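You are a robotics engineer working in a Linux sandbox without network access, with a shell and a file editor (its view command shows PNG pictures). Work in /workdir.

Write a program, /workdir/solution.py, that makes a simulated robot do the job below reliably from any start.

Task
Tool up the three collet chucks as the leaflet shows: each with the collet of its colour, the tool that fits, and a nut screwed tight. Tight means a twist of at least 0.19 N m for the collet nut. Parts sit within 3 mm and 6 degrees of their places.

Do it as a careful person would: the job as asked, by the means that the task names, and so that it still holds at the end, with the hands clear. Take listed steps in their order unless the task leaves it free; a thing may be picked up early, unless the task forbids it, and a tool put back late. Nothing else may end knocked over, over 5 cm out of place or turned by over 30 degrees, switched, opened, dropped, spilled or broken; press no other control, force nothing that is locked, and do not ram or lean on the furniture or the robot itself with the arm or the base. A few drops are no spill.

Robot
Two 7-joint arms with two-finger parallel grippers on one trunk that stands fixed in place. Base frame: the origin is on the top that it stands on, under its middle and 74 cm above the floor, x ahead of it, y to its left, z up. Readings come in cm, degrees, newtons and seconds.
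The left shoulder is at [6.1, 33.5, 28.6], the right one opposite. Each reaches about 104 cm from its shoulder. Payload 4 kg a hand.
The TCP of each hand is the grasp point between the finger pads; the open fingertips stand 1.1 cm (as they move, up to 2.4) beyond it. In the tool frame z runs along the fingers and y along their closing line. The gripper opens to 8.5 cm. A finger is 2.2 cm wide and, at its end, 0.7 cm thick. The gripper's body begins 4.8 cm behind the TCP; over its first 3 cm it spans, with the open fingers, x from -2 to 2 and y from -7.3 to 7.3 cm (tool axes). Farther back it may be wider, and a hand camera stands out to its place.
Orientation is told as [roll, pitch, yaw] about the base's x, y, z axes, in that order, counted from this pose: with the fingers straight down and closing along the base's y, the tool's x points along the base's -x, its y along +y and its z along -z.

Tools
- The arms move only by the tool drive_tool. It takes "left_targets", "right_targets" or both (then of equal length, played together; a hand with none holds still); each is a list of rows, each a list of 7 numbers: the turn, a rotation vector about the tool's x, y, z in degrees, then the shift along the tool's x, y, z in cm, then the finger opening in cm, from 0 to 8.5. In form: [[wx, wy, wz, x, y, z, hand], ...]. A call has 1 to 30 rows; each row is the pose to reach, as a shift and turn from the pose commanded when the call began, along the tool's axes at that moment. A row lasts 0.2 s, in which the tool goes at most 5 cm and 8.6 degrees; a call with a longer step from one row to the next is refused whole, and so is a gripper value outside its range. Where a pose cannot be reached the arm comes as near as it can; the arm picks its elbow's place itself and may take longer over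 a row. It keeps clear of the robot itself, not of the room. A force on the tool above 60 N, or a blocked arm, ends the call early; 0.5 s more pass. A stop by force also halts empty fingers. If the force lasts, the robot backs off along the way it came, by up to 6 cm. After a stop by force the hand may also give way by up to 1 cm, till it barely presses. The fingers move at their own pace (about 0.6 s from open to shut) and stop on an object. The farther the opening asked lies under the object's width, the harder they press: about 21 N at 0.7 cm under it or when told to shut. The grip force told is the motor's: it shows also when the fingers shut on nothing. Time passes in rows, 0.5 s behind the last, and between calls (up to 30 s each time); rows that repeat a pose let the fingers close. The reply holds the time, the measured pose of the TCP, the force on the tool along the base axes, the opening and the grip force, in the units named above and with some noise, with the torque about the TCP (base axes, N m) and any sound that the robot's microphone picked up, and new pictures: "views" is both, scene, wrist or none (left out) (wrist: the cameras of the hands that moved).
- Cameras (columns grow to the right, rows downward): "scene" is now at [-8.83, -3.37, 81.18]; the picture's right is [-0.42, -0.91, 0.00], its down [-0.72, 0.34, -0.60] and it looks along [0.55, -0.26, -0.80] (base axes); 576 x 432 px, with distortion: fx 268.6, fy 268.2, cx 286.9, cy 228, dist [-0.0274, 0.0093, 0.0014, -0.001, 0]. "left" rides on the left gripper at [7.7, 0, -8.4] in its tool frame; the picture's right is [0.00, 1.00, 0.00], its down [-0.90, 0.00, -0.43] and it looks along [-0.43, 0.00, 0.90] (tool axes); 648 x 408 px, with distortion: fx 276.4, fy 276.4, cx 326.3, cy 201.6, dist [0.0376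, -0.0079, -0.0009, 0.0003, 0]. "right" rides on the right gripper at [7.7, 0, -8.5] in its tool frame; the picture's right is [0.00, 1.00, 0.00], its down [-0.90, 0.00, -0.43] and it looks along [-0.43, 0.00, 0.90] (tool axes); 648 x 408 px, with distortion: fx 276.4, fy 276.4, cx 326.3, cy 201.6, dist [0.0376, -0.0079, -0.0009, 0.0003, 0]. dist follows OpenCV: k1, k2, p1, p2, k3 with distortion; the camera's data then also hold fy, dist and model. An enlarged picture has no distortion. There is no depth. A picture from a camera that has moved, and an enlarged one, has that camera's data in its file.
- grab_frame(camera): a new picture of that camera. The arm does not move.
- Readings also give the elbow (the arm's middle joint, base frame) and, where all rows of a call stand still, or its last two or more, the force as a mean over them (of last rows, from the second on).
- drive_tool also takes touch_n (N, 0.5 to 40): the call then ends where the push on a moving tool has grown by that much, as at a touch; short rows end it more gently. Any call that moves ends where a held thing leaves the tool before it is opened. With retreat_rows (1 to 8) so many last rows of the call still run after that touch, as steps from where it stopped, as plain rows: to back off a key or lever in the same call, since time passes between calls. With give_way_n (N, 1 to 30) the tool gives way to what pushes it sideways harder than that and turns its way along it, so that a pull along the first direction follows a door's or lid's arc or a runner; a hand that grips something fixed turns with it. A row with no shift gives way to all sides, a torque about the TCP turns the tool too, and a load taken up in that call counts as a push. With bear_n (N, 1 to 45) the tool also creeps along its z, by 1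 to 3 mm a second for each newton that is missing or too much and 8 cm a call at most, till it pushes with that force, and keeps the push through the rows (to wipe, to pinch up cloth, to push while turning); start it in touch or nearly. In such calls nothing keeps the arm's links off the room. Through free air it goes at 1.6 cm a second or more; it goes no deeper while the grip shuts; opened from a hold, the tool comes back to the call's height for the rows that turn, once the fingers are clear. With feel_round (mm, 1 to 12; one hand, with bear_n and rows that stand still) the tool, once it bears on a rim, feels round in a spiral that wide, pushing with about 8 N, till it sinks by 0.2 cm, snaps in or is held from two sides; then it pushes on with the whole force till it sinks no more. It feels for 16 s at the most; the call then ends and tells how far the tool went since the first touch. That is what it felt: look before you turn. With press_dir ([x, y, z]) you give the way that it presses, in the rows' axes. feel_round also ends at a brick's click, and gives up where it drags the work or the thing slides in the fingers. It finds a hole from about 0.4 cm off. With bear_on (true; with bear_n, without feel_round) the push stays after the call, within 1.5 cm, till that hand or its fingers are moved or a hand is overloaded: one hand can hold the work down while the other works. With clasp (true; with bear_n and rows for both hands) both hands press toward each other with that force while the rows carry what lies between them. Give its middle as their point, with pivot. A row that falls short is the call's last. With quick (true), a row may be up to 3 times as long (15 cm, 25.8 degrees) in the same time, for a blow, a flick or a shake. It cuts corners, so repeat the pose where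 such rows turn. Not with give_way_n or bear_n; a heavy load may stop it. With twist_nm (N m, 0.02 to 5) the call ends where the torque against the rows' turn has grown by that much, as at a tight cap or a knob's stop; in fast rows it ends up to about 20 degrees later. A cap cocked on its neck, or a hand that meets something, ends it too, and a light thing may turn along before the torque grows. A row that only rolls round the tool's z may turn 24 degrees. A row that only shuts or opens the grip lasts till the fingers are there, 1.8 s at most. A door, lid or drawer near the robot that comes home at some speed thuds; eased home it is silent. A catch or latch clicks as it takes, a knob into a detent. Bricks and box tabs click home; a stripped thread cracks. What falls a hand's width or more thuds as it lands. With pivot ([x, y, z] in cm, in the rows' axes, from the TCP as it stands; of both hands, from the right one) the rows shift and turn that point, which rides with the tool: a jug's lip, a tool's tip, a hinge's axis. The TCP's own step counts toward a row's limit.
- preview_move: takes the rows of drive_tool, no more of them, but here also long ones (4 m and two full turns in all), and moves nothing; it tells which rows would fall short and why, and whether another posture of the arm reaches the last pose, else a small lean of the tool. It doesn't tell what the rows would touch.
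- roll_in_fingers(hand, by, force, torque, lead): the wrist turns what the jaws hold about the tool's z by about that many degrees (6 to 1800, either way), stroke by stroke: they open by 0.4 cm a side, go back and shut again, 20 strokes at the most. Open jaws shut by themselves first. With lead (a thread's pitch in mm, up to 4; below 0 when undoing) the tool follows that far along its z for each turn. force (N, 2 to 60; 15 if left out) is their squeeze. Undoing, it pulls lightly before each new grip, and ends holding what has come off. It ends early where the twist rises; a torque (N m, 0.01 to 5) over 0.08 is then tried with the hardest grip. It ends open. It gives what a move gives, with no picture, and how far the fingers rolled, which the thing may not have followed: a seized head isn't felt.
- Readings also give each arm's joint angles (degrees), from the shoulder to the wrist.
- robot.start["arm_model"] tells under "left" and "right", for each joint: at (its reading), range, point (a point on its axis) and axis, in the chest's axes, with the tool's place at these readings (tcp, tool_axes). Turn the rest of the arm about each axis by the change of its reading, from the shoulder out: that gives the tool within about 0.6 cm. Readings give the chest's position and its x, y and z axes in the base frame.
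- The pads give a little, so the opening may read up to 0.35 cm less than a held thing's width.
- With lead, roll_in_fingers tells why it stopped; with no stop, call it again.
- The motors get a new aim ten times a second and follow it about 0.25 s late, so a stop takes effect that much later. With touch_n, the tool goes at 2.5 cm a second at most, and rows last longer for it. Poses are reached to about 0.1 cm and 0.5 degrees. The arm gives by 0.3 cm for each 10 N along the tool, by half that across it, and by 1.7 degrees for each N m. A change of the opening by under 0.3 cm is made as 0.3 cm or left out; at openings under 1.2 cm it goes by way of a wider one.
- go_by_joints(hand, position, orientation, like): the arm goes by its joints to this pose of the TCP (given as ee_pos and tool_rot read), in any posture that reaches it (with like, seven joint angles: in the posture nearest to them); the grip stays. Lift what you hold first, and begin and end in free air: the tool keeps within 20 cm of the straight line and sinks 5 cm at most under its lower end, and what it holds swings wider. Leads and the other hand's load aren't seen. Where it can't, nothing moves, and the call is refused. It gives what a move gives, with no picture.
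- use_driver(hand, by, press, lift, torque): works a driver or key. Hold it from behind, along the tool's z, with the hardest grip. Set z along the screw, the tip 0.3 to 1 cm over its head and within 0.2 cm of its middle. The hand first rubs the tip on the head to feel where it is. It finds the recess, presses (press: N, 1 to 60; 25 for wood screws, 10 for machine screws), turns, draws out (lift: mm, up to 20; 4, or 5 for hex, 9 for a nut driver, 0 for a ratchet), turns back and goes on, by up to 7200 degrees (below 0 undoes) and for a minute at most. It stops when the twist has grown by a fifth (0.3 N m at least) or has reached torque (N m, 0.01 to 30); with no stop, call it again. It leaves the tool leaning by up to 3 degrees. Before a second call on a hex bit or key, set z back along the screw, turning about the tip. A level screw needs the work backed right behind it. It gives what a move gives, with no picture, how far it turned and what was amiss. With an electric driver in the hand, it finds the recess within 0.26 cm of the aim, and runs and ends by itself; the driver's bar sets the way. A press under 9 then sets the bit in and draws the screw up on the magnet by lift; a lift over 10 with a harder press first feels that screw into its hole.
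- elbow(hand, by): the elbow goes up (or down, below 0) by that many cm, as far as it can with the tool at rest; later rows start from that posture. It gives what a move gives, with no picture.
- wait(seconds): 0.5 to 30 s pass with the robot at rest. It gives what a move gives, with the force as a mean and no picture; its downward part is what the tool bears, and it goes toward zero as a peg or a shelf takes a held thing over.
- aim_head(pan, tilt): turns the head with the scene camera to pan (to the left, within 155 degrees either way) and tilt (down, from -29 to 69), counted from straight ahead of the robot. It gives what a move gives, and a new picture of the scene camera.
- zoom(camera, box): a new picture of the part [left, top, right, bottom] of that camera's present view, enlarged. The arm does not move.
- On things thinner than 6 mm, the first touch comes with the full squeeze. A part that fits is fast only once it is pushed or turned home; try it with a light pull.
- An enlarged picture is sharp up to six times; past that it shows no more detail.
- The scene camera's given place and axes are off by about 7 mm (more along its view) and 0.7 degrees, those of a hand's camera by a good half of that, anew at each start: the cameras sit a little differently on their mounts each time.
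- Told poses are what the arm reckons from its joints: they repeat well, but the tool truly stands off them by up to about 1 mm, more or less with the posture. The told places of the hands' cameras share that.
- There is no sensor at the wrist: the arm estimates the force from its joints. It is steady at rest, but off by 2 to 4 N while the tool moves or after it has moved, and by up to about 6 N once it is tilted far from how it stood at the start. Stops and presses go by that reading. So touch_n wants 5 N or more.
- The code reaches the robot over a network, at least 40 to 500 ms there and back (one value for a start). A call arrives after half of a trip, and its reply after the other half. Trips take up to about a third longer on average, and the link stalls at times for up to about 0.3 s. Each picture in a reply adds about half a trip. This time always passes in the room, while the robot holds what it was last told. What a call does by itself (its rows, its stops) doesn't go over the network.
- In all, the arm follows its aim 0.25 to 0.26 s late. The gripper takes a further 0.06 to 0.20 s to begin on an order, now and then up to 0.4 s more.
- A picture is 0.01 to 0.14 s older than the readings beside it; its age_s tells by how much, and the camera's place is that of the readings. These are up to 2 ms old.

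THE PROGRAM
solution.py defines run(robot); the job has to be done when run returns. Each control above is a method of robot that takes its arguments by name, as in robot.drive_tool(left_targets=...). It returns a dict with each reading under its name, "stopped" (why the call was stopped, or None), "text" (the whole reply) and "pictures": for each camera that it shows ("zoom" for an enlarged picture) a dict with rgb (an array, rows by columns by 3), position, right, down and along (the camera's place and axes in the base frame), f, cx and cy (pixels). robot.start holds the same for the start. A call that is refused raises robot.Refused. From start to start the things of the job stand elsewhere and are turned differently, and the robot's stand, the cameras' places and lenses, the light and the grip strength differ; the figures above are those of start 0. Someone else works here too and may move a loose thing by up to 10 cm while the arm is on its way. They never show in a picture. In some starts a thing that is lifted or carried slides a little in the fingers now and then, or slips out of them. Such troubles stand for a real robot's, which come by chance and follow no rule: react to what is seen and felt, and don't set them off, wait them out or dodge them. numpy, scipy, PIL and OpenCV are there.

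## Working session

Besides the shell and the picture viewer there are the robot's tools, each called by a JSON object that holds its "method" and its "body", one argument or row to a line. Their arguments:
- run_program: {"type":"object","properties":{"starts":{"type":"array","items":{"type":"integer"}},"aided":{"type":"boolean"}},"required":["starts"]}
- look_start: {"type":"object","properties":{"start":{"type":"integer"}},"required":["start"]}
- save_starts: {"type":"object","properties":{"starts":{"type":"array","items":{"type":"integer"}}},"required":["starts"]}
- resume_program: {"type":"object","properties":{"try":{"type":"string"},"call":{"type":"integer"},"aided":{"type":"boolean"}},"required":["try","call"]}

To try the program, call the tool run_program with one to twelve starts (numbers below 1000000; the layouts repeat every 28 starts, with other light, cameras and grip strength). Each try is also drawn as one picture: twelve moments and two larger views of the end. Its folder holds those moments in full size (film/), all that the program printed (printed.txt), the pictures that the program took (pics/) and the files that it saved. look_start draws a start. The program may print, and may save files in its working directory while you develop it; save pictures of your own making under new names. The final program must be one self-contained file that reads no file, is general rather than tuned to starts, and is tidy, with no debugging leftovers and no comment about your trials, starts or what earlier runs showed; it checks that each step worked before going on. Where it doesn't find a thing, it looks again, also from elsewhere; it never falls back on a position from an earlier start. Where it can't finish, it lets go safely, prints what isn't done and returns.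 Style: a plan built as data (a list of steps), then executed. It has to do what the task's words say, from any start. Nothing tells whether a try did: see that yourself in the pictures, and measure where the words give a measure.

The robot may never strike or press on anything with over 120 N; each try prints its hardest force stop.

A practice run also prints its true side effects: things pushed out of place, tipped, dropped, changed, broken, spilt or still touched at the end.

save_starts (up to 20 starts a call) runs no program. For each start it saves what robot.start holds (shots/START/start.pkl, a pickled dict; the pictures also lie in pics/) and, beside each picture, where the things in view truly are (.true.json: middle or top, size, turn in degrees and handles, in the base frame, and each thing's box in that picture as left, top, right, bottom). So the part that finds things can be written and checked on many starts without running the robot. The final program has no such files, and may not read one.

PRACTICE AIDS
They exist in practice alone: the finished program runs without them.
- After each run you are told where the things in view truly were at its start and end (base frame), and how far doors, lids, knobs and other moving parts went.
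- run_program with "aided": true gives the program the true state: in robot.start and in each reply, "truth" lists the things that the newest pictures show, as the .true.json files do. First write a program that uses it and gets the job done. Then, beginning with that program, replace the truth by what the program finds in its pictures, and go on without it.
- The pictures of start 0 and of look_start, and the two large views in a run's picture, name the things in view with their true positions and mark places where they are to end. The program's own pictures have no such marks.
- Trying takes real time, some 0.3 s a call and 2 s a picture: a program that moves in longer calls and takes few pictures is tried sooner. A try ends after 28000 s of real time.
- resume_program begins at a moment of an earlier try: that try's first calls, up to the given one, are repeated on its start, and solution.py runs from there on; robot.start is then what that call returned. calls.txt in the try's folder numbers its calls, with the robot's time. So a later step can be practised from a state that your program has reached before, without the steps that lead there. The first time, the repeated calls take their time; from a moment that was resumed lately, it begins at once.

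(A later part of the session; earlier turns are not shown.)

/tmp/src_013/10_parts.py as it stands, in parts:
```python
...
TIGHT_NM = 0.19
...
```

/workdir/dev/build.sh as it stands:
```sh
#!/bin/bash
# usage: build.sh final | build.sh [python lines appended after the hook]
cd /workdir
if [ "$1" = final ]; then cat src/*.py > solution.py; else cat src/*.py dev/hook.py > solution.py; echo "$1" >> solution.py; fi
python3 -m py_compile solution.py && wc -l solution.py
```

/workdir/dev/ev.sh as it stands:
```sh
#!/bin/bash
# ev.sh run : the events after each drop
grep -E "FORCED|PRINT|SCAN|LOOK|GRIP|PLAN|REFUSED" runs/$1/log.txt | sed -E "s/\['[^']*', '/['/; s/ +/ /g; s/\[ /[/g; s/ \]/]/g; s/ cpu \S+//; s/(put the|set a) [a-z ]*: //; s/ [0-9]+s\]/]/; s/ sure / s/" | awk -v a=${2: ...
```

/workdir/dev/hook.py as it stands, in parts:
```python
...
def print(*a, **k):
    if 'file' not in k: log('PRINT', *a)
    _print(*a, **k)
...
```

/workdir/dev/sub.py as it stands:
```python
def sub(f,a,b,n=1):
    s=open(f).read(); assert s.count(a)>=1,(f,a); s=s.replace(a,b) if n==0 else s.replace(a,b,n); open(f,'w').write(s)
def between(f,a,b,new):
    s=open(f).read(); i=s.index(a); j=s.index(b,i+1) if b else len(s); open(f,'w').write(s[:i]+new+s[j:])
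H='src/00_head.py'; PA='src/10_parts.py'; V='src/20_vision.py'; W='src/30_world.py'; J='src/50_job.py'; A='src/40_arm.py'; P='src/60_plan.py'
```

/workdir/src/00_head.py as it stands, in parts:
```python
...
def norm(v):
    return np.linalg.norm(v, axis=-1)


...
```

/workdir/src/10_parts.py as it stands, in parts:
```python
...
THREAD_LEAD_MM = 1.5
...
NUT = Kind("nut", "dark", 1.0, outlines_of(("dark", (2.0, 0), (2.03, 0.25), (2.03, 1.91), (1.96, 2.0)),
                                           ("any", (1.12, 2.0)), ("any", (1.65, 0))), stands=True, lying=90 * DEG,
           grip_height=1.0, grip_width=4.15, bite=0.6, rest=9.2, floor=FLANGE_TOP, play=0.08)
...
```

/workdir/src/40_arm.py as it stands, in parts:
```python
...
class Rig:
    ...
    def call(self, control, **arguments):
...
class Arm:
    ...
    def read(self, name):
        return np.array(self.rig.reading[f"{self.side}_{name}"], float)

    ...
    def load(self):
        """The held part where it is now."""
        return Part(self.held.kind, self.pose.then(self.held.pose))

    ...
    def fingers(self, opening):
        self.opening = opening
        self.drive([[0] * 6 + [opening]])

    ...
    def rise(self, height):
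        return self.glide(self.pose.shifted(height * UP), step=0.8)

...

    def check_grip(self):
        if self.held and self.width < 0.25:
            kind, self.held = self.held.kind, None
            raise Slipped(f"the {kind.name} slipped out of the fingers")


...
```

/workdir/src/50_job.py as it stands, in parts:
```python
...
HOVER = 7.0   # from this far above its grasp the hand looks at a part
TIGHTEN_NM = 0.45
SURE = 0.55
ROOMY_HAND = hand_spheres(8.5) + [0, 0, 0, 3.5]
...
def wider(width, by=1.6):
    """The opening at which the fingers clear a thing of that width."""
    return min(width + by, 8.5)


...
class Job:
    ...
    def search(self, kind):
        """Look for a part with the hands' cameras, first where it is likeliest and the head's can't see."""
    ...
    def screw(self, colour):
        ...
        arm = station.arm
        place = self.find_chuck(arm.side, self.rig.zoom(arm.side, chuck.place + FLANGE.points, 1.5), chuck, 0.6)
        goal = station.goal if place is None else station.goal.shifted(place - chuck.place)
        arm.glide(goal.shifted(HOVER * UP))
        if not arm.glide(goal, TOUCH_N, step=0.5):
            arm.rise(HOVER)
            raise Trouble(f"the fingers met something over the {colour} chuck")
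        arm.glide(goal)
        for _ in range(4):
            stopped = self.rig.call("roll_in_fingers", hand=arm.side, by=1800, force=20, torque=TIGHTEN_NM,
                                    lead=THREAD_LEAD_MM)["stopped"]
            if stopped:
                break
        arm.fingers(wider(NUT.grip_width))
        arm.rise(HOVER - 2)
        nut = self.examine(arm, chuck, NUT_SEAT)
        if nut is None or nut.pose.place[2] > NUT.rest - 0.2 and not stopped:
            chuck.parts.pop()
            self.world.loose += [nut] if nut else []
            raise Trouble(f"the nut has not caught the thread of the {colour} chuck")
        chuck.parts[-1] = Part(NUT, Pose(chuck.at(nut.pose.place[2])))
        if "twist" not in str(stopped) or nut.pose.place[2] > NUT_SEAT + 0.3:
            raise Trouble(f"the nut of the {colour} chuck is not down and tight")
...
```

{"method": "run_program", "body": {
  "starts": [28,29,37,41,45,47,48,53,44,42,36,40],
  "aided": true
}}

```text
start 28: the program ran to its end; ended at 938 s after 264 calls; force stops 0; side effects: none; picture: runs/026_start28/film.png
truly, at the start (base frame, cm): yellow collet middle [27.8, 3.0, 1.7], turned 118.0 degrees; grinding point middle [30.0, -7.0, 3.9], turned 0.0 degrees; green collet middle [22.3, -22.9, 1.7], turned -16.0 degrees; deburring brush middle [35.5, -7.0, 3.9], turned 0.0 degrees; red collet middle [53.2, -19.8, 1.7], turned -89.0 degrees; edge finder middle [24.5, -7.0, 3.9], turned 0.0 degrees; collet nut middle [57.1, -27.4, 1.0], turned -13.0 degrees; collet nut middle [85.4, -17.6, 1.0], turned 15.0 degrees; collet nut middle [83.0, -9.5, 1.0], turned -51.0 degrees; leaflet middle [61.1, 20.6, 13.3], turned -13.0 degrees
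truly, at the end (base frame, cm): yellow collet middle [48.5, -10.0, 8.9], turned 116.0 degrees; grinding point middle [48.5, -9.9, 10.1], turned -33.0 degrees; green collet middle [58.0, -10.0, 8.9], turned 78.0 degrees; deburring brush middle [58.0, -10.0, 10.1], turned -15.0 degrees; red collet middle [67.5, -10.0, 8.9], turned -13.0 degrees; edge finder middle [67.5, -9.9, 10.1], turned -89.0 degrees; collet nut middle [48.5, -10.0, 9.6], turned 48.0 degrees; collet nut middle [58.0, -10.0, 9.6], turned 8.0 degrees; collet nut middle [67.5, -10.0, 9.6], turned -78.0 degrees
put the green collet into the green chuck: the green collet slipped out of the fingers
All three chucks are tooled up.

start 29: the program ran to its end; ended at 836 s after 232 calls; force stops 0; side effects: none; picture: runs/026_start29/film.png
truly, at the start (base frame, cm): yellow collet middle [60.1, -17.9, 1.7], turned -174.0 degrees; grinding point middle [30.0, -7.0, 3.9], turned 0.0 degrees; green collet middle [29.9, -13.0, 2.1], turned -22.0 degrees; deburring brush middle [35.5, -7.0, 3.9], turned 0.0 degrees; red collet middle [31.3, -24.5, 1.7], turned 83.0 degrees; edge finder middle [24.5, -7.0, 3.9], turned 0.0 degrees; collet nut middle [60.0, -25.3, 1.0], turned 29.0 degrees; collet nut middle [80.6, -11.2, 1.0], turned -82.0 degrees; collet nut middle [71.2, -26.9, 1.0], turned -28.0 degrees; leaflet middle [57.5, 11.2, 13.3], turned 10.0 degrees
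truly, at the end (base frame, cm): yellow collet middle [48.5, -10.0, 8.9], turned -155.0 degrees; grinding point middle [48.5, -10.0, 10.1], turned -30.0 degrees; green collet middle [58.0, -10.0, 8.9], turned 53.0 degrees; deburring brush middle [58.0, -10.0, 10.1], turned -14.0 degrees; red collet middle [67.5, -10.0, 8.9], turned 93.0 degrees; edge finder middle [67.5, -10.0, 10.1], turned -29.0 degrees; collet nut middle [48.5, -10.0, 9.6], turned 59.0 degrees; collet nut middle [58.0, -10.0, 9.6], turned -98.0 degrees; collet nut middle [67.5, -10.0, 9.6], turned 37.0 degrees
All three chucks are tooled up.

start 37: the program ran to its end; ended at 849 s after 234 calls; force stops 0; side effects: none; picture: runs/026_start37/film.png
truly, at the start (base frame, cm): yellow collet middle [44.2, -3.5, 1.7], turned -137.0 degrees; grinding point middle [30.0, -7.0, 3.9], turned 0.0 degrees; green collet middle [25.5, -22.6, 1.7], turned 3.0 degrees; deburring brush middle [35.5, -7.0, 3.9], turned 0.0 degrees; red collet middle [65.1, -2.9, 1.7], turned 110.0 degrees; edge finder middle [24.5, -7.0, 3.9], turned 0.0 degrees; collet nut middle [69.6, -24.4, 1.0], turned 148.0 degrees; collet nut middle [97.0, -5.1, 1.0], turned -33.0 degrees; collet nut middle [88.2, -10.5, 1.0], turned 70.0 degrees; leaflet middle [62.0, 14.3, 13.3], turned 12.0 degrees
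truly, at the end (base frame, cm): yellow collet middle [48.4, -10.0, 8.9], turned -145.0 degrees; grinding point middle [48.4, -10.0, 10.1], turned -15.0 degrees; green collet middle [58.0, -10.0, 8.9], turned -24.0 degrees; deburring brush middle [58.0, -10.0, 10.1], turned 0.0 degrees; red collet middle [67.4, -10.0, 8.9], turned 98.0 degrees; edge finder middle [67.4, -10.0, 10.1], turned -29.0 degrees; collet nut middle [48.5, -10.0, 9.6], turned 179.0 degrees; collet nut middle [67.5, -10.0, 9.6], turned 59.0 degrees; collet nut middle [58.0, -10.0, 9.6], turned 85.0 degrees
All three chucks are tooled up.

start 41: the program ran to its end; ended at 905 s after 255 calls; force stops 0; side effects: none; picture: runs/026_start41/film.png
truly, at the start (base frame, cm): yellow collet middle [35.0, 54.2, 1.7], turned 178.0 degrees; grinding point middle [51.6, 40.3, 3.9], turned -135.0 degrees; green collet middle [65.6, 49.3, 1.7], turned 95.0 degrees; deburring brush middle [47.7, 36.4, 3.9], turned -135.0 degrees; red collet middle [52.0, 55.8, 1.7], turned 82.0 degrees; edge finder middle [55.5, 44.2, 3.9], turned -135.0 degrees; collet nut middle [30.9, 14.5, 1.0], turned 139.0 degrees; collet nut middle [21.4, -1.4, 1.0], turned 95.0 degrees; collet nut middle [4.6, -15.3, 1.0], turned 165.0 degrees; leaflet middle [51.6, 9.3, 13.3], turned -149.0 degrees
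truly, at the end (base frame, cm): yellow collet middle [36.4, 29.4, 8.9], turned 110.0 degrees; grinding point middle [36.4, 29.4, 10.1], turned -150.0 degrees; green collet middle [29.7, 22.6, 8.9], turned 68.0 degrees; deburring brush middle [29.7, 22.6, 10.1], turned -164.0 degrees; red collet middle [23.0, 15.9, 8.9], turned 25.0 degrees; edge finder middle [23.0, 15.9, 10.1], turned -165.0 degrees; collet nut middle [29.7, 22.6, 9.6], turned 90.0 degrees; collet nut middle [23.0, 15.9, 9.6], turned 150.0 degrees; collet nut middle [36.4, 29.3, 9.6], turned -165.0 degrees
set a nut on the yellow chuck: the nut slipped out of the fingers
All three chucks are tooled up.

start 45: the program ran to its end; ended at 812 s after 230 calls; force stops 0; side effects: none; picture: runs/026_start45/film.png
truly, at the start (base frame, cm): yellow collet middle [19.2, -20.0, 1.7], turned 9.0 degrees; grinding point middle [30.0, -7.0, 3.9], turned 0.0 degrees; green collet middle [26.6, 5.1, 1.7], turned -135.0 degrees; deburring brush middle [35.5, -7.0, 3.9], turned 0.0 degrees; red collet middle [46.8, -0.3, 1.7], turned 100.0 degrees; edge finder middle [24.5, -7.0, 3.9], turned 0.0 degrees; collet nut middle [62.5, 5.4, 1.0], turned 12.0 degrees; collet nut middle [91.1, -7.6, 1.0], turned 18.0 degrees; collet nut middle [74.8, -19.7, 1.0], turned -38.0 degrees; leaflet middle [61.5, 24.4, 13.3], turned 12.0 degrees
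truly, at the end (base frame, cm): yellow collet middle [48.4, -10.0, 8.9], turned 47.0 degrees; grinding point middle [48.4, -10.0, 10.1], turned -15.0 degrees; green collet middle [58.0, -10.0, 8.9], turned 173.0 degrees; deburring brush middle [58.0, -10.0, 10.1], turned -14.0 degrees; red collet middle [67.5, -10.0, 8.9], turned 53.0 degrees; edge finder middle [67.4, -10.0, 10.1], turned -45.0 degrees; collet nut middle [48.5, -10.0, 9.6], turned -19.0 degrees; collet nut middle [67.5, -10.0, 9.6], turned 108.0 degrees; collet nut middle [58.0, -10.0, 9.6], turned 37.0 degrees
All three chucks are tooled up.

start 47: the program ran to its end; ended at 793 s after 220 calls; force stops 0; side effects: none; picture: runs/026_start47/film.png
truly, at the start (base frame, cm): yellow collet middle [55.0, -0.1, 1.7], turned -97.0 degrees; grinding point middle [20.0, -7.0, 3.9], turned 0.0 degrees; green collet middle [42.3, 5.4, 1.7], turned -160.0 degrees; deburring brush middle [25.5, -7.0, 3.9], turned 0.0 degrees; red collet middle [32.1, -25.3, 1.7], turned -67.0 degrees; edge finder middle [14.5, -7.0, 3.9], turned 0.0 degrees; collet nut middle [90.4, -16.7, 1.0], turned 102.0 degrees; collet nut middle [74.3, -19.2, 1.0], turned -148.0 degrees; collet nut middle [52.0, 6.4, 1.0], turned -35.0 degrees; leaflet middle [45.9, 25.1, 13.3], turned -8.0 degrees
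truly, at the end (base frame, cm): yellow collet middle [38.5, -10.0, 8.9], turned -128.0 degrees; grinding point middle [38.5, -10.0, 10.1], turned 15.0 degrees; green collet middle [48.0, -10.0, 8.9], turned 126.0 degrees; deburring brush middle [48.0, -10.0, 10.1], turned 1.0 degrees; red collet middle [57.5, -10.0, 8.9], turned -42.0 degrees; edge finder middle [57.6, -10.0, 10.1], turned 30.0 degrees; collet nut middle [57.5, -10.0, 9.6], turned -152.0 degrees; collet nut middle [48.0, -10.0, 9.6], turned -29.0 degrees; collet nut middle [38.5, -10.0, 9.6], turned -64.0 degrees
All three chucks are tooled up.

start 48: the program ran to its end; ended at 849 s after 225 calls; force stops 0; side effects: none; picture: runs/026_start48/film.png
truly, at the start (base frame, cm): yellow collet middle [58.9, -2.5, 1.7], turned -103.0 degrees; grinding point middle [70.0, 7.0, 3.9], turned -180.0 degrees; green collet middle [72.3, 25.2, 1.7], turned 73.0 degrees; deburring brush middle [64.5, 7.0, 3.9], turned -180.0 degrees; red collet middle [37.8, -5.9, 1.7], turned 0.0 degrees; edge finder middle [75.5, 7.0, 3.9], turned -180.0 degrees; collet nut middle [29.9, 23.8, 1.0], turned -9.0 degrees; collet nut middle [8.5, 19.7, 1.0], turned 18.0 degrees; collet nut middle [2.1, 10.4, 1.0], turned 127.0 degrees; leaflet middle [55.2, -23.4, 13.3], turned -173.0 degrees
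truly, at the end (base frame, cm): yellow collet middle [51.5, 10.0, 8.9], turned -36.0 degrees; grinding point middle [51.5, 10.0, 10.1], turned -179.0 degrees; green collet middle [42.0, 10.0, 8.9], turned -10.0 degrees; deburring brush middle [42.1, 10.0, 10.1], turned 165.0 degrees; red collet middle [32.5, 10.0, 8.9], turned 38.0 degrees; edge finder middle [32.5, 10.0, 10.1], turned 60.0 degrees; collet nut middle [51.5, 10.0, 9.6], turned -39.0 degrees; collet nut middle [32.5, 10.0, 9.6], turned 61.0 degrees; collet nut middle [42.0, 10.0, 9.6], turned 67.0 degrees
All three chucks are tooled up.

start 53: the program ran to its end; ended at 944 s after 249 calls; force stops 0; side effects: none; picture: runs/026_start53/film.png
truly, at the start (base frame, cm): yellow collet middle [56.2, 25.2, 1.7], turned -12.0 degrees; grinding point middle [70.0, 7.0, 3.9], turned -180.0 degrees; green collet middle [61.9, 22.7, 1.7], turned 98.0 degrees; deburring brush middle [64.5, 7.0, 3.9], turned -180.0 degrees; red collet middle [80.9, 22.2, 1.7], turned 88.0 degrees; edge finder middle [75.5, 7.0, 3.9], turned -180.0 degrees; collet nut middle [10.6, 9.9, 1.0], turned 8.0 degrees; collet nut middle [13.2, 16.8, 1.0], turned 76.0 degrees; collet nut middle [0.3, 21.7, 1.0], turned 79.0 degrees; leaflet middle [48.3, -19.5, 13.3], turned -161.0 degrees
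truly, at the end (base frame, cm): yellow collet middle [51.5, 10.0, 8.9], turned 12.0 degrees; grinding point middle [51.5, 10.0, 10.1], turned 165.0 degrees; green collet middle [42.0, 10.0, 8.9], turned 65.0 degrees; deburring brush middle [42.0, 10.0, 10.1], turned -180.0 degrees; red collet middle [32.5, 10.0, 8.9], turned -52.0 degrees; edge finder middle [32.5, 10.0, 10.1], turned 30.0 degrees; collet nut middle [51.5, 10.0, 9.6], turned -23.0 degrees; collet nut middle [42.0, 10.0, 9.6], turned 46.0 degrees; collet nut middle [32.5, 10.0, 9.6], turned 124.0 degrees
All three chucks are tooled up.

start 44: the program ran to its end; ended at 842 s after 254 calls; force stops 0; side effects: none; picture: runs/026_start44/film.png
truly, at the start (base frame, cm): yellow collet middle [26.9, 4.5, 1.7], turned -147.0 degrees; grinding point middle [20.0, -7.0, 3.9], turned 0.0 degrees; green collet middle [15.7, -21.2, 1.7], turned -21.0 degrees; deburring brush middle [25.5, -7.0, 3.9], turned 0.0 degrees; red collet middle [25.4, -24.4, 1.7], turned -11.0 degrees; edge finder middle [14.5, -7.0, 3.9], turned 0.0 degrees; collet nut middle [85.2, -10.8, 1.0], turned 138.0 degrees; collet nut middle [70.6, -14.4, 1.0], turned -51.0 degrees; collet nut middle [44.9, -22.2, 1.0], turned 113.0 degrees; leaflet middle [44.9, 24.7, 13.3], turned 13.0 degrees
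truly, at the end (base frame, cm): yellow collet middle [38.5, -10.0, 8.9], turned 174.0 degrees; grinding point middle [38.5, -10.0, 10.1], turned 15.0 degrees; green collet middle [48.0, -10.0, 8.9], turned 24.0 degrees; deburring brush middle [48.0, -10.0, 10.1], turned 0.0 degrees; red collet middle [57.5, -10.0, 8.9], turned -6.0 degrees; edge finder middle [57.5, -10.0, 10.1], turned 29.0 degrees; collet nut middle [48.0, -10.0, 9.6], turned 153.0 degrees; collet nut middle [38.5, -10.0, 9.6], turned -22.0 degrees; collet nut middle [57.5, -10.0, 9.6], turned -152.0 degrees
put the yellow collet into the yellow chuck: the yellow collet slipped out of the fingers
put the green collet into the green chuck: the green collet slipped out of the fingers
set a nut on the green chuck: the nut slipped out of the fingers
All three chucks are tooled up.

start 42: the program ran to its end; ended at 1105 s after 232 calls; force stops 0; side effects: none; picture: runs/026_start42/film.png
truly, at the start (base frame, cm): yellow collet middle [25.2, -25.8, 1.7], turned -164.0 degrees; grinding point middle [30.0, -7.0, 3.9], turned 0.0 degrees; green collet middle [34.0, -23.7, 1.7], turned 101.0 degrees; deburring brush middle [35.5, -7.0, 3.9], turned 0.0 degrees; red collet middle [52.5, -1.7, 1.7], turned 142.0 degrees; edge finder middle [24.5, -7.0, 3.9], turned 0.0 degrees; collet nut middle [88.0, -11.2, 1.0], turned 105.0 degrees; collet nut middle [81.8, 0.3, 1.0], turned 42.0 degrees; collet nut middle [68.4, -23.5, 1.0], turned -45.0 degrees; leaflet middle [61.0, 23.2, 13.3], turned -20.0 degrees
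truly, at the end (base frame, cm): yellow collet middle [48.5, -10.0, 8.9], turned -170.0 degrees; grinding point middle [48.5, -10.0, 10.1], turned -14.0 degrees; green collet middle [58.0, -10.0, 8.9], turned 35.0 degrees; deburring brush middle [58.0, -10.0, 10.1], turned -14.0 degrees; red collet middle [67.5, -10.0, 8.9], turned 72.0 degrees; edge finder middle [67.5, -10.0, 10.1], turned -45.0 degrees; collet nut middle [67.5, -10.0, 9.6], turned 165.0 degrees; collet nut middle [58.0, -10.0, 9.6], turned 42.0 degrees; collet nut middle [48.5, -10.0, 9.6], turned -16.0 degrees
All three chucks are tooled up.

start 36: the program ran to its end; ended at 857 s after 230 calls; force stops 0; side effects: none; picture: runs/026_start36/film.png
truly, at the start (base frame, cm): yellow collet middle [58.7, 3.5, 1.7], turned -27.0 degrees; grinding point middle [30.0, -7.0, 3.9], turned 0.0 degrees; green collet middle [53.9, -21.8, 1.7], turned -137.0 degrees; deburring brush middle [35.5, -7.0, 3.9], turned 0.0 degrees; red collet middle [44.2, -22.1, 1.7], turned 172.0 degrees; edge finder middle [24.5, -7.0, 3.9], turned 0.0 degrees; collet nut middle [65.4, -27.7, 1.0], turned 139.0 degrees; collet nut middle [81.6, -5.7, 1.0], turned 142.0 degrees; collet nut middle [76.1, -33.8, 1.0], turned 40.0 degrees; leaflet middle [70.8, 22.4, 13.3], turned -2.0 degrees
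truly, at the end (base frame, cm): yellow collet middle [48.5, -10.0, 8.9], turned -54.0 degrees; grinding point middle [48.5, -10.0, 10.1], turned -15.0 degrees; green collet middle [58.0, -10.0, 8.9], turned -83.0 degrees; deburring brush middle [58.0, -10.0, 10.1], turned -15.0 degrees; red collet middle [67.5, -10.0, 8.9], turned 176.0 degrees; edge finder middle [67.5, -10.0, 10.1], turned -45.0 degrees; collet nut middle [58.0, -10.0, 9.6], turned -130.0 degrees; collet nut middle [67.5, -10.0, 9.6], turned 160.0 degrees; collet nut middle [48.5, -10.0, 9.6], turned 69.0 degrees
All three chucks are tooled up.

start 40: the program ran to its end; ended at 880 s after 228 calls; force stops 0; side effects: none; picture: runs/026_start40/film.png
truly, at the start (base frame, cm): yellow collet middle [24.4, 6.1, 1.7], turned 6.0 degrees; grinding point middle [30.0, -7.0, 3.9], turned 0.0 degrees; green collet middle [43.7, -28.8, 1.7], turned -22.0 degrees; deburring brush middle [35.5, -7.0, 3.9], turned 0.0 degrees; red collet middle [31.0, 2.7, 1.7], turned 146.0 degrees; edge finder middle [24.5, -7.0, 3.9], turned 0.0 degrees; collet nut middle [62.3, -19.6, 1.0], turned 58.0 degrees; collet nut middle [99.4, -5.5, 1.0], turned 0.0 degrees; collet nut middle [51.1, -19.4, 1.0], turned 174.0 degrees; leaflet middle [59.2, 19.4, 13.3], turned -2.0 degrees
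truly, at the end (base frame, cm): yellow collet middle [48.5, -10.0, 8.9], turned 8.0 degrees; grinding point middle [48.5, -10.0, 10.1], turned -15.0 degrees; green collet middle [58.0, -10.0, 8.9], turned 8.0 degrees; deburring brush middle [58.0, -10.1, 10.1], turned -14.0 degrees; red collet middle [67.5, -10.0, 8.9], turned 122.0 degrees; edge finder middle [67.5, -9.9, 10.1], turned -87.0 degrees; collet nut middle [48.5, -10.0, 9.6], turned 119.0 degrees; collet nut middle [67.5, -10.0, 9.6], turned 76.0 degrees; collet nut middle [58.0, -10.0, 9.6], turned -96.0 degrees
All three chucks are tooled up.
```

```bash
cd /workdir; for s in 28 41 44; do grep -B3 -E "PRINT.*slipped" runs/026_start$s/log.txt | grep -E "drive|go_by|GRIP" | sed -E 's/ q \[[^]]*\]//' | cut -c1-190; done; grep -h roll_ runs/026_start42/log.txt | sed -E 's/ q \[[^]]*\]//' | cut -c1-230; W=150 dev/ev.sh 026_start53 | grep -vE "GRIP True|LOOK True" | head -20
```

```text
[58 141s] GRIP True green collet [ 22.26 -23.02   1.7 ] sl0.0 ERR [-0.04 -0.12  0.  ] tilt 1 sure 0.97 [-0.02 -0.    4.27]
[59 143s]    drive l [22.27, -23.05, 10.06] [0.0, 0.0, -134.8] w 0.0 F [0.5, 0.0, -0.3] T -0.18 ['stopped in row 10 (left hand): the held thing left the tool; the commanded pose is now the m
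[147 326s] GRIP True nut [21.36 -1.27  1.  ] sl0.0 ERR [-0.04  0.13  0.  ] tilt 0 sure 0.79 [0.03 0.   2.72]
[148 328s]    drive l [21.39, -1.19, 5.79] [0.0, -0.2, 75.3] w 0.0 F [-0.4, 2.3, -0.6] T -0.16 ['stopped in row 7 (left hand): the held thing left the tool; the commanded pose is now the mea
[39 77s] GRIP True yellow collet [26.83  4.41  1.7 ] sl0.0 ERR [-0.07 -0.19  0.  ] tilt 1 sure 0.61 [-0.03 -0.    4.2 ]
[40 79s]    drive l [26.81, 4.46, 7.15] [0.0, 0.2, -120.4] w 0.0 F [-0.5, 0.4, 0.2] T -0.12 ['stopped in row 6 (left hand): the held thing left the tool; the commanded pose is now the measur
[81 146s]    drive l [48.12, -9.93, 13.06] [0.4, -6.7, -135.1] w 0.0 F [0.7, -0.5, 0.9] T -0.05 ['stopped in row 11 (left hand): the held thing left the tool; the commanded pose is now the m
[189 474s] GRIP True nut [ 44.86 -22.16   1.  ] sl0.0 ERR [-0.04  0.04  0.  ] tilt 0 sure 0.86 [0.02 0.   2.71]
[190 477s]    drive r [44.89, -22.19, 7.58] [-0.2, 0.1, 74.8] w 0.0 F [0.0, 0.3, -0.2] T -0.08 ['stopped in row 9 (right hand): the held thing left the tool; the commanded pose is now the me
[163 377s]    roll_ r [48.5, -10.04, 11.48] [0.0, 0.3, 0.0] w 6.11 F [-0.2, 0.7, 0.3] T 0.17 ['fingers rolled: 930.0', 'strokes: 6']
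[164 440s]    roll_ r [48.54, -10.06, 11.47] [0.0, -0.4, -0.5] w 6.11 F [-0.8, 0.8, 0.2] T 0.03 ['fingers rolled: 720.0', 'strokes: 5']
[165 500s]    roll_ r [48.53, -10.07, 11.7] [0.4, -0.3, -3.7] w 6.17 F [-0.3, 1.8, 1.7] T 0.02 ['fingers rolled: 541.0', 'strokes: 5']
[166 540s]    roll_ r [48.52, -10.05, 11.82] [-0.6, 0.4, 168.3] w 6.23 F [-1.1, 1.8, 1.4] T 0.09 ['fingers rolled: 176.0', 'strokes: 4', 'stopped: the twist at the wrist rose to the torque asked for']
[194 656s]    roll_ r [57.97, -10.06, 11.43] [0.5, -0.4, 14.7] w 6.32 F [0.9, 0.0, 0.4] T 0.02 ['fingers rolled: 900.0', 'strokes: 6']
[195 719s]    roll_ r [58.04, -9.95, 11.37] [-0.1, -0.3, 14.4] w 6.35 F [-0.1, 0.3, 0.0] T 0.05 ['fingers rolled: 720.0', 'strokes: 5']
[196 779s]    roll_ r [58.02, -9.95, 11.51] [-0.8, -0.5, 44.7] w 6.35 F [-0.9, 1.3, 0.9] T 0.08 ['fingers rolled: 499.0', 'strokes: 5', 'stopped: the twist at the wrist rose to the torque asked for']
[224 895s]    roll_ r [67.47, -10.06, 11.49] [0.6, -0.1, 24.7] w 6.35 F [-0.8, 1.7, 0.8] T -0.02 ['fingers rolled: 890.0', 'strokes: 6']
[225 957s]    roll_ r [67.46, -10.02, 11.37] [0.1, -0.1, 25.1] w 6.29 F [-0.9, 0.9, 0.0] T 0.01 ['fingers rolled: 720.0', 'strokes: 5']
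[226 1024s]    roll_ r [67.51, -9.93, 11.72] [-0.4, 0.2, 26.9] w 6.23 F [-0.9, 1.0, 1.3] T 0.01 ['fingers rolled: 720.0', 'strokes: 5']
[227 1098s]    roll_ r [67.42, -9.96, 11.93] [0.1, 0.3, 139.9] w 6.23 F [-1.2, 0.6, 1.4] T 0.01 ['fingers rolled: 598.0', 'strokes: 6', 'stopped: the twist at the wrist rose to the torque asked for']
[37] SCAN scene [] missing []
[37] PLAN yellow collet [56.25 25.32 1.7] sl0.0 ERR [0.05 0.12 0.] tilt 0 left cost 1.8 tilt 0
[55] PLAN green collet [61.96 22.81 1.7] sl0.0 ERR [0.06 0.11 0.] tilt 0 left cost 1.1 tilt 0
[71] PLAN red collet [81.04 22.42 1.7] sl0.0 ERR [0.14 0.22 0.] tilt 0 left cost 2.3 tilt 14
[87] PLAN grinding point [70.11 7.15 3.89] sl0.0 ERR [0.11 0.15 -0.01] tilt 0 left cost 1.3 tilt 0
[108] PLAN deburring brush [64.56 7.13 3.88] sl0.0 ERR [0.06 0.13 -0.02] tilt 0 left cost 1.0 tilt 0
[124] PLAN edge finder [75.7 7.19 3.9] sl0.0 ERR [0.2 0.19 0.] tilt 0 left cost 1.8 tilt 14
[148] PLAN nut [10.65 9.71 1.] sl0.0 ERR [0.05 -0.19 0.] tilt 0 right cost 2.9 tilt 0
[181] PLAN nut [13.17 16.66 1.] sl0.0 ERR [-0.03 -0.14 0.] tilt 0 right cost 2.9 tilt 0
[213] PLAN nut [0.3 21.48 1.] sl0.0 ERR [0. -0.22 0.] tilt 0 right cost 4.3 tilt 14
[249] PRINT All three chucks are tooled up.
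```

```bash
cd /workdir; cat > dev/nut.py <<'E'
import glob,pickle,re,sys,numpy as np
for r in sys.argv[1:]:
  for run in sorted(glob.glob('runs/%s*'%r)):
    log=open(run+'/log.txt').read().split('\n')
    rolls=[(int(l[1:].split()[0]),float(re.search(r'rolled: ([-\d.]+)',l).group(1)),'stopped' in l, 'twist' in l) for l in log if 'roll_' in l]
    ins=sorted((int(f.split('/c')[1].split('_')[0]),f) for f in glob.glob(run+'/c*_inspect.pkl'))
    out=[];grp=[]
    for x in rolls:
        if grp and x[0]!=grp[-1][-1][0]+1 or not grp: grp.append([])
        grp[-1].append(x)
    for g in grp:
        def yaw(f):
            d=pickle.load(open(f,'rb')); col=d['args'][1][1]; pl=[c[1] for c in d['state']['chucks'] if c[0]==col][0]
            return min((t for t in d['now'] if 'nut' in t['name']),key=lambda t:np.linalg.norm(np.array(t['centre'][:2])-pl[:2]))['yaw']
        try:
            a=yaw([f for n,f in ins if n<g[0][0]][-1]); b=yaw([f for n,f in ins if n>g[-1][0]][0])
            out.append('%4d/%d%s turn %+4d'%(sum(x[1] for x in g),len(g),'' if g[-1][3] else '!',(a-b+180)%360-180))
        except Exception as e: out.append('?')
    print(run[5:].ljust(12),' | '.join(out))
E
python3 dev/nut.py 021 026; grep -h "grasp_force" runs/026_start42/printed.txt | head -2; python3 - <<'E'
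import glob,pickle
for s in (28,29,37,41,42,44,45,47,48,53,36,40):
    fs=sorted(glob.glob(f'/workdir/runs/026_start{s}/c*_measure_held.pkl')); d=pickle.load(open(fs[-1],'rb'))['state']['read']; print(s,max(d['left_grasp_force'],d['right_grasp_force']),end='; ')
E
```

```text
021_start14  1412/2 turn   -2 | 1402/2 turn   -5 | 1430/2 turn   -4
021_start16  1409/2 turn   -3 | 1441/2 turn   -3
021_start18  1406/2 turn   +0 | 1402/2 turn   -3 | 1431/2 turn   -1
021_start21  1431/2 turn   -3 | 1401/2 turn   +0 | 1431/2 turn   -6
021_start22  1431/2 turn   -4 | 1402/2 turn   -2 | 1392/2 turn   -5
021_start24  1411/2 turn   -3 | 1412/2 turn   -7 | 1442/2 turn   -1
021_start26  1432/2 turn   -4 | 1402/2 turn   +1 | 1443/2 turn   -1
021_start27  1431/2 turn   +1 | 1402/2 turn   -2 | 1443/2 turn   +0
026_start28  1431/2 turn   +0 | 1401/2 turn   +0 | 1431/2 turn   -3
026_start29  1431/2 turn   +0 | 1440/2 turn   +1 | 1431/2 turn   +0
026_start36  1431/2 turn   +0 | 1452/2 turn   +1 | 1430/2 turn   -1
026_start37  1431/2 turn   +0 | 1440/2 turn   +0 | 1442/2 turn   +1
026_start40  1445/2 turn   +0 | 1440/2 turn   +0 | 1449/2 turn   -1
026_start41  1443/2 turn   +0 | 1412/2 turn   +0 | 1411/2 turn   +0
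026_start42  2367/4 turn   +0 | 2119/3 turn   +0 | 2928/4 turn   +0
026_start44  1431/2 turn   +0 | 1431/2 turn   +0 | 1440/2 turn   +0
026_start45  1431/2 turn   +0 | 1401/2 turn   +0 | 1442/2 turn   +0
026_start47  1445/2 turn   +1 | 1411/2 turn   +0 | 1440/2 turn   +0
026_start48  1431/2 turn   +0 | 1425/2 turn   +0 | 1442/2 turn   +0
026_start53  1430/2 turn   +0 | 1543/3 turn   -1 | 1502/3 turn   -1
28 40.8; 29 33.2; 37 43.1; 41 29.9; 42 20.7; 44 40.0; 45 40.8; 47 41.1; 48 40.5; 53 21.8; 36 38.0; 40 44.1; 
```

```bash
cd /workdir; python3 - <<'E'
exec(open('dev/sub.py').read())
sub(J,'TIGHTEN_NM = 0.45\n','TIGHT_NM = 0.27  # what has to be felt at a nut ...\nHOME_NM = 0.45   # ... and what a last stroke adds as far as the grip holds\n')
between(J,'''        for _ in range(4):
            stopped = self.rig.call("roll_in_fingers"''','''        arm.fingers(wider(NUT.grip_width))
        arm.rise(HOVER - 2)''','''        stopped = arm.roll(1800, TIGHT_NM) or arm.roll(1800, TIGHT_NM) or arm.roll(1800, TIGHT_NM)
        if stopped:
            arm.roll(45, HOME_NM)
''')
sub(A,'''    def check_grip(self):''','''    def roll(self, degrees, torque):
        """Screw on the nut that is between the fingers; tells what ended it early, or None."""
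        return self.rig.call("roll_in_fingers", hand=self.side, by=degrees, force=20, torque=torque,
                             lead=THREAD_LEAD_MM)["stopped"]

    def check_grip(self):''')
E
sed -n '/def screw(self/,/recovering/p' src/50_job.py; sed -n '/^\[\(7[6-9]\|8[0-9]\|9[0-9]\) /p' runs/026_start44/log.txt | grep -E "PRINT|INSPECT|PLAN|LOOK|HELD|drive" | sed -E 's/ q \[[^]]*\]//' | cut -c1-170
```

```text
    def screw(self, colour):
        """Screw the nut down till the twist is reached, and see that it is down."""
        chuck = self.chuck(colour)
        if chuck.parts[-1].kind is not NUT:
            self.put(colour, NUT)
        options = cheapest(station for arm in self.arms for station in self.screwings(arm, chuck))
        station = self.travel(options, wider(NUT.grip_width))
        arm = station.arm
        place = self.find_chuck(arm.side, self.rig.zoom(arm.side, chuck.place + FLANGE.points, 1.5), chuck, 0.6)
        goal = station.goal if place is None else station.goal.shifted(place - chuck.place)
        arm.glide(goal.shifted(HOVER * UP))
        if not arm.glide(goal, TOUCH_N, step=0.5):
            arm.rise(HOVER)
            raise Trouble(f"the fingers met something over the {colour} chuck")
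        arm.glide(goal)
        stopped = arm.roll(1800, TIGHT_NM) or arm.roll(1800, TIGHT_NM) or arm.roll(1800, TIGHT_NM)
        if stopped:
            arm.roll(45, HOME_NM)
        arm.fingers(wider(NUT.grip_width))
        arm.rise(HOVER - 2)
        nut = self.examine(arm, chuck, NUT_SEAT)
        if nut is None or nut.pose.place[2] > NUT.rest - 0.2 and not stopped:
            chuck.parts.pop()
            self.world.loose += [nut] if nut else []
            raise Trouble(f"the nut has not caught the thread of the {colour} chuck")
        chuck.parts[-1] = Part(NUT, Pose(chuck.at(nut.pose.place[2])))
        if "twist" not in str(stopped) or nut.pose.place[2] > NUT_SEAT + 0.3:
            raise Trouble(f"the nut of the {colour} chuck is not down and tight")

    # ------------------------------------------------------------------------------- recovering
[76 138s]    drive l [15.8, -21.14, 11.15] [0.0, -6.8, -165.0] w 2.47 F [-0.3, 0.5, -0.5] T -0.09 
[78 140s] HELD green collet [48.09 -9.88 13.66] sl0.5 ERR [-0.11  0.02 -0.04] tilt 0 in hand [ 0.29 -0.04  4.16] [-0.13  0.   -0.99] sure 0.75
[79 143s]    drive l [48.09, -9.85, 14.15] [0.2, -6.8, -135.1] w 2.47 F [1.3, -0.9, 0.6] T -0.19 
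[80 143s] HELD green collet [47.94 -9.98 11.71] sl0.9 ERR [-0.06  0.02  0.01] tilt 0 in hand [ 0.32 -0.03  4.13] [-0.13  0.   -0.99] sure 0.66
[81 146s]    drive l [48.12, -9.93, 13.06] [0.4, -6.7, -135.1] w 0.0 F [0.7, -0.5, 0.9] T -0.05 ['stopped in row 11 (left hand): the held thing left the tool; the command
[81 146s] PRINT put the green collet into the green chuck: the green collet slipped out of the fingers
[83 150s] INSPECT scene yellow None sure 0.00
[84 150s] INSPECT scene green green collet [ 48.02 -10.     8.97] sl0.1 ERR [ 0.02 -0.    0.07] tilt 0 sure 1.00
[84 150s] PLAN red collet [ 25.45 -24.52   1.7 ] sl0.0 ERR [ 0.05 -0.12  0.  ] tilt 0 left  cost 2.0 tilt 0 cpu 1.5
[85 153s]    drive l [33.74, 13.48, 68.09] [27.8, 2.8, -130.6] w 4.14 F [-0.2, -0.2, 2.4] T -0.01 
[88 157s] LOOK True red collet [ 25.28 -24.38   1.7 ] sl0.0 ERR [-0.12  0.02  0.  ] tilt 0 sure 0.98
[89 158s]    drive l [25.28, -24.32, 11.25] [0.2, 0.0, -164.8] w 4.14 F [1.4, -0.7, 1.7] T 0.02 
[90 164s]    drive l [25.33, -24.35, 4.16] [-0.2, 0.0, -165.2] w 4.14 F [0.9, 0.6, 1.5] T -0.06 
[92 165s]    drive l [25.34, -24.36, 4.18] [-0.2, 0.0, -165.2] w 2.36 F [1.0, 0.5, 1.6] T -0.09 
[93 169s]    drive l [25.31, -24.42, 11.16] [-0.2, 0.0, -165.2] w 2.36 F [-0.3, 0.9, 0.0] T -0.22 
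[95 171s] HELD red collet [57.57 -9.93 13.65] sl0.6 ERR [-0.03  0.07  0.05] tilt 0 in hand [ 0.01 -0.05  4.14] [-0.01 -0.   -1.  ] sure 0.73
[96 174s]    drive l [57.48, -10.01, 14.17] [-0.2, 0.0, -165.2] w 2.36 F [0.5, -0.5, 1.5] T -0.08 
[97 174s] HELD red collet [57.51 -9.96 11.76] sl0.9 ERR [0.01 0.04 0.06] tilt 0 in hand [ 0.07 -0.03  4.11] [-0.02 -0.   -1.  ] sure 0.73
[98 178s]    drive l [57.48, -10.0, 12.01] [-0.2, 0.0, -165.2] w 2.36 F [0.4, -1.0, 1.0] T -0.09 
[99 180s]    drive l [57.48, -10.01, 12.02] [-0.2, 0.0, -165.2] w 3.91 F [0.7, -1.2, 1.4] T -0.1 
```

```bash
cd /workdir; python3 - <<'E'
exec(open('dev/sub.py').read())
sub(J,'''        stopped = arm.roll(1800, TIGHT_NM) or arm.roll(1800, TIGHT_NM) or arm.roll(1800, TIGHT_NM)
        if stopped:
            arm.roll(45, HOME_NM)
''','''        for _ in range(3):
            stopped = arm.roll(1800, TIGHT_NM)
            if stopped:
                arm.roll(45, HOME_NM)
                break
''')
E
rm -rf runs/00* runs/01[0-4]*/pics; dev/build.sh "CAP, DROP, DROP2 = 1500, 0.55, 0.1"
```

```text
2052 solution.py
```

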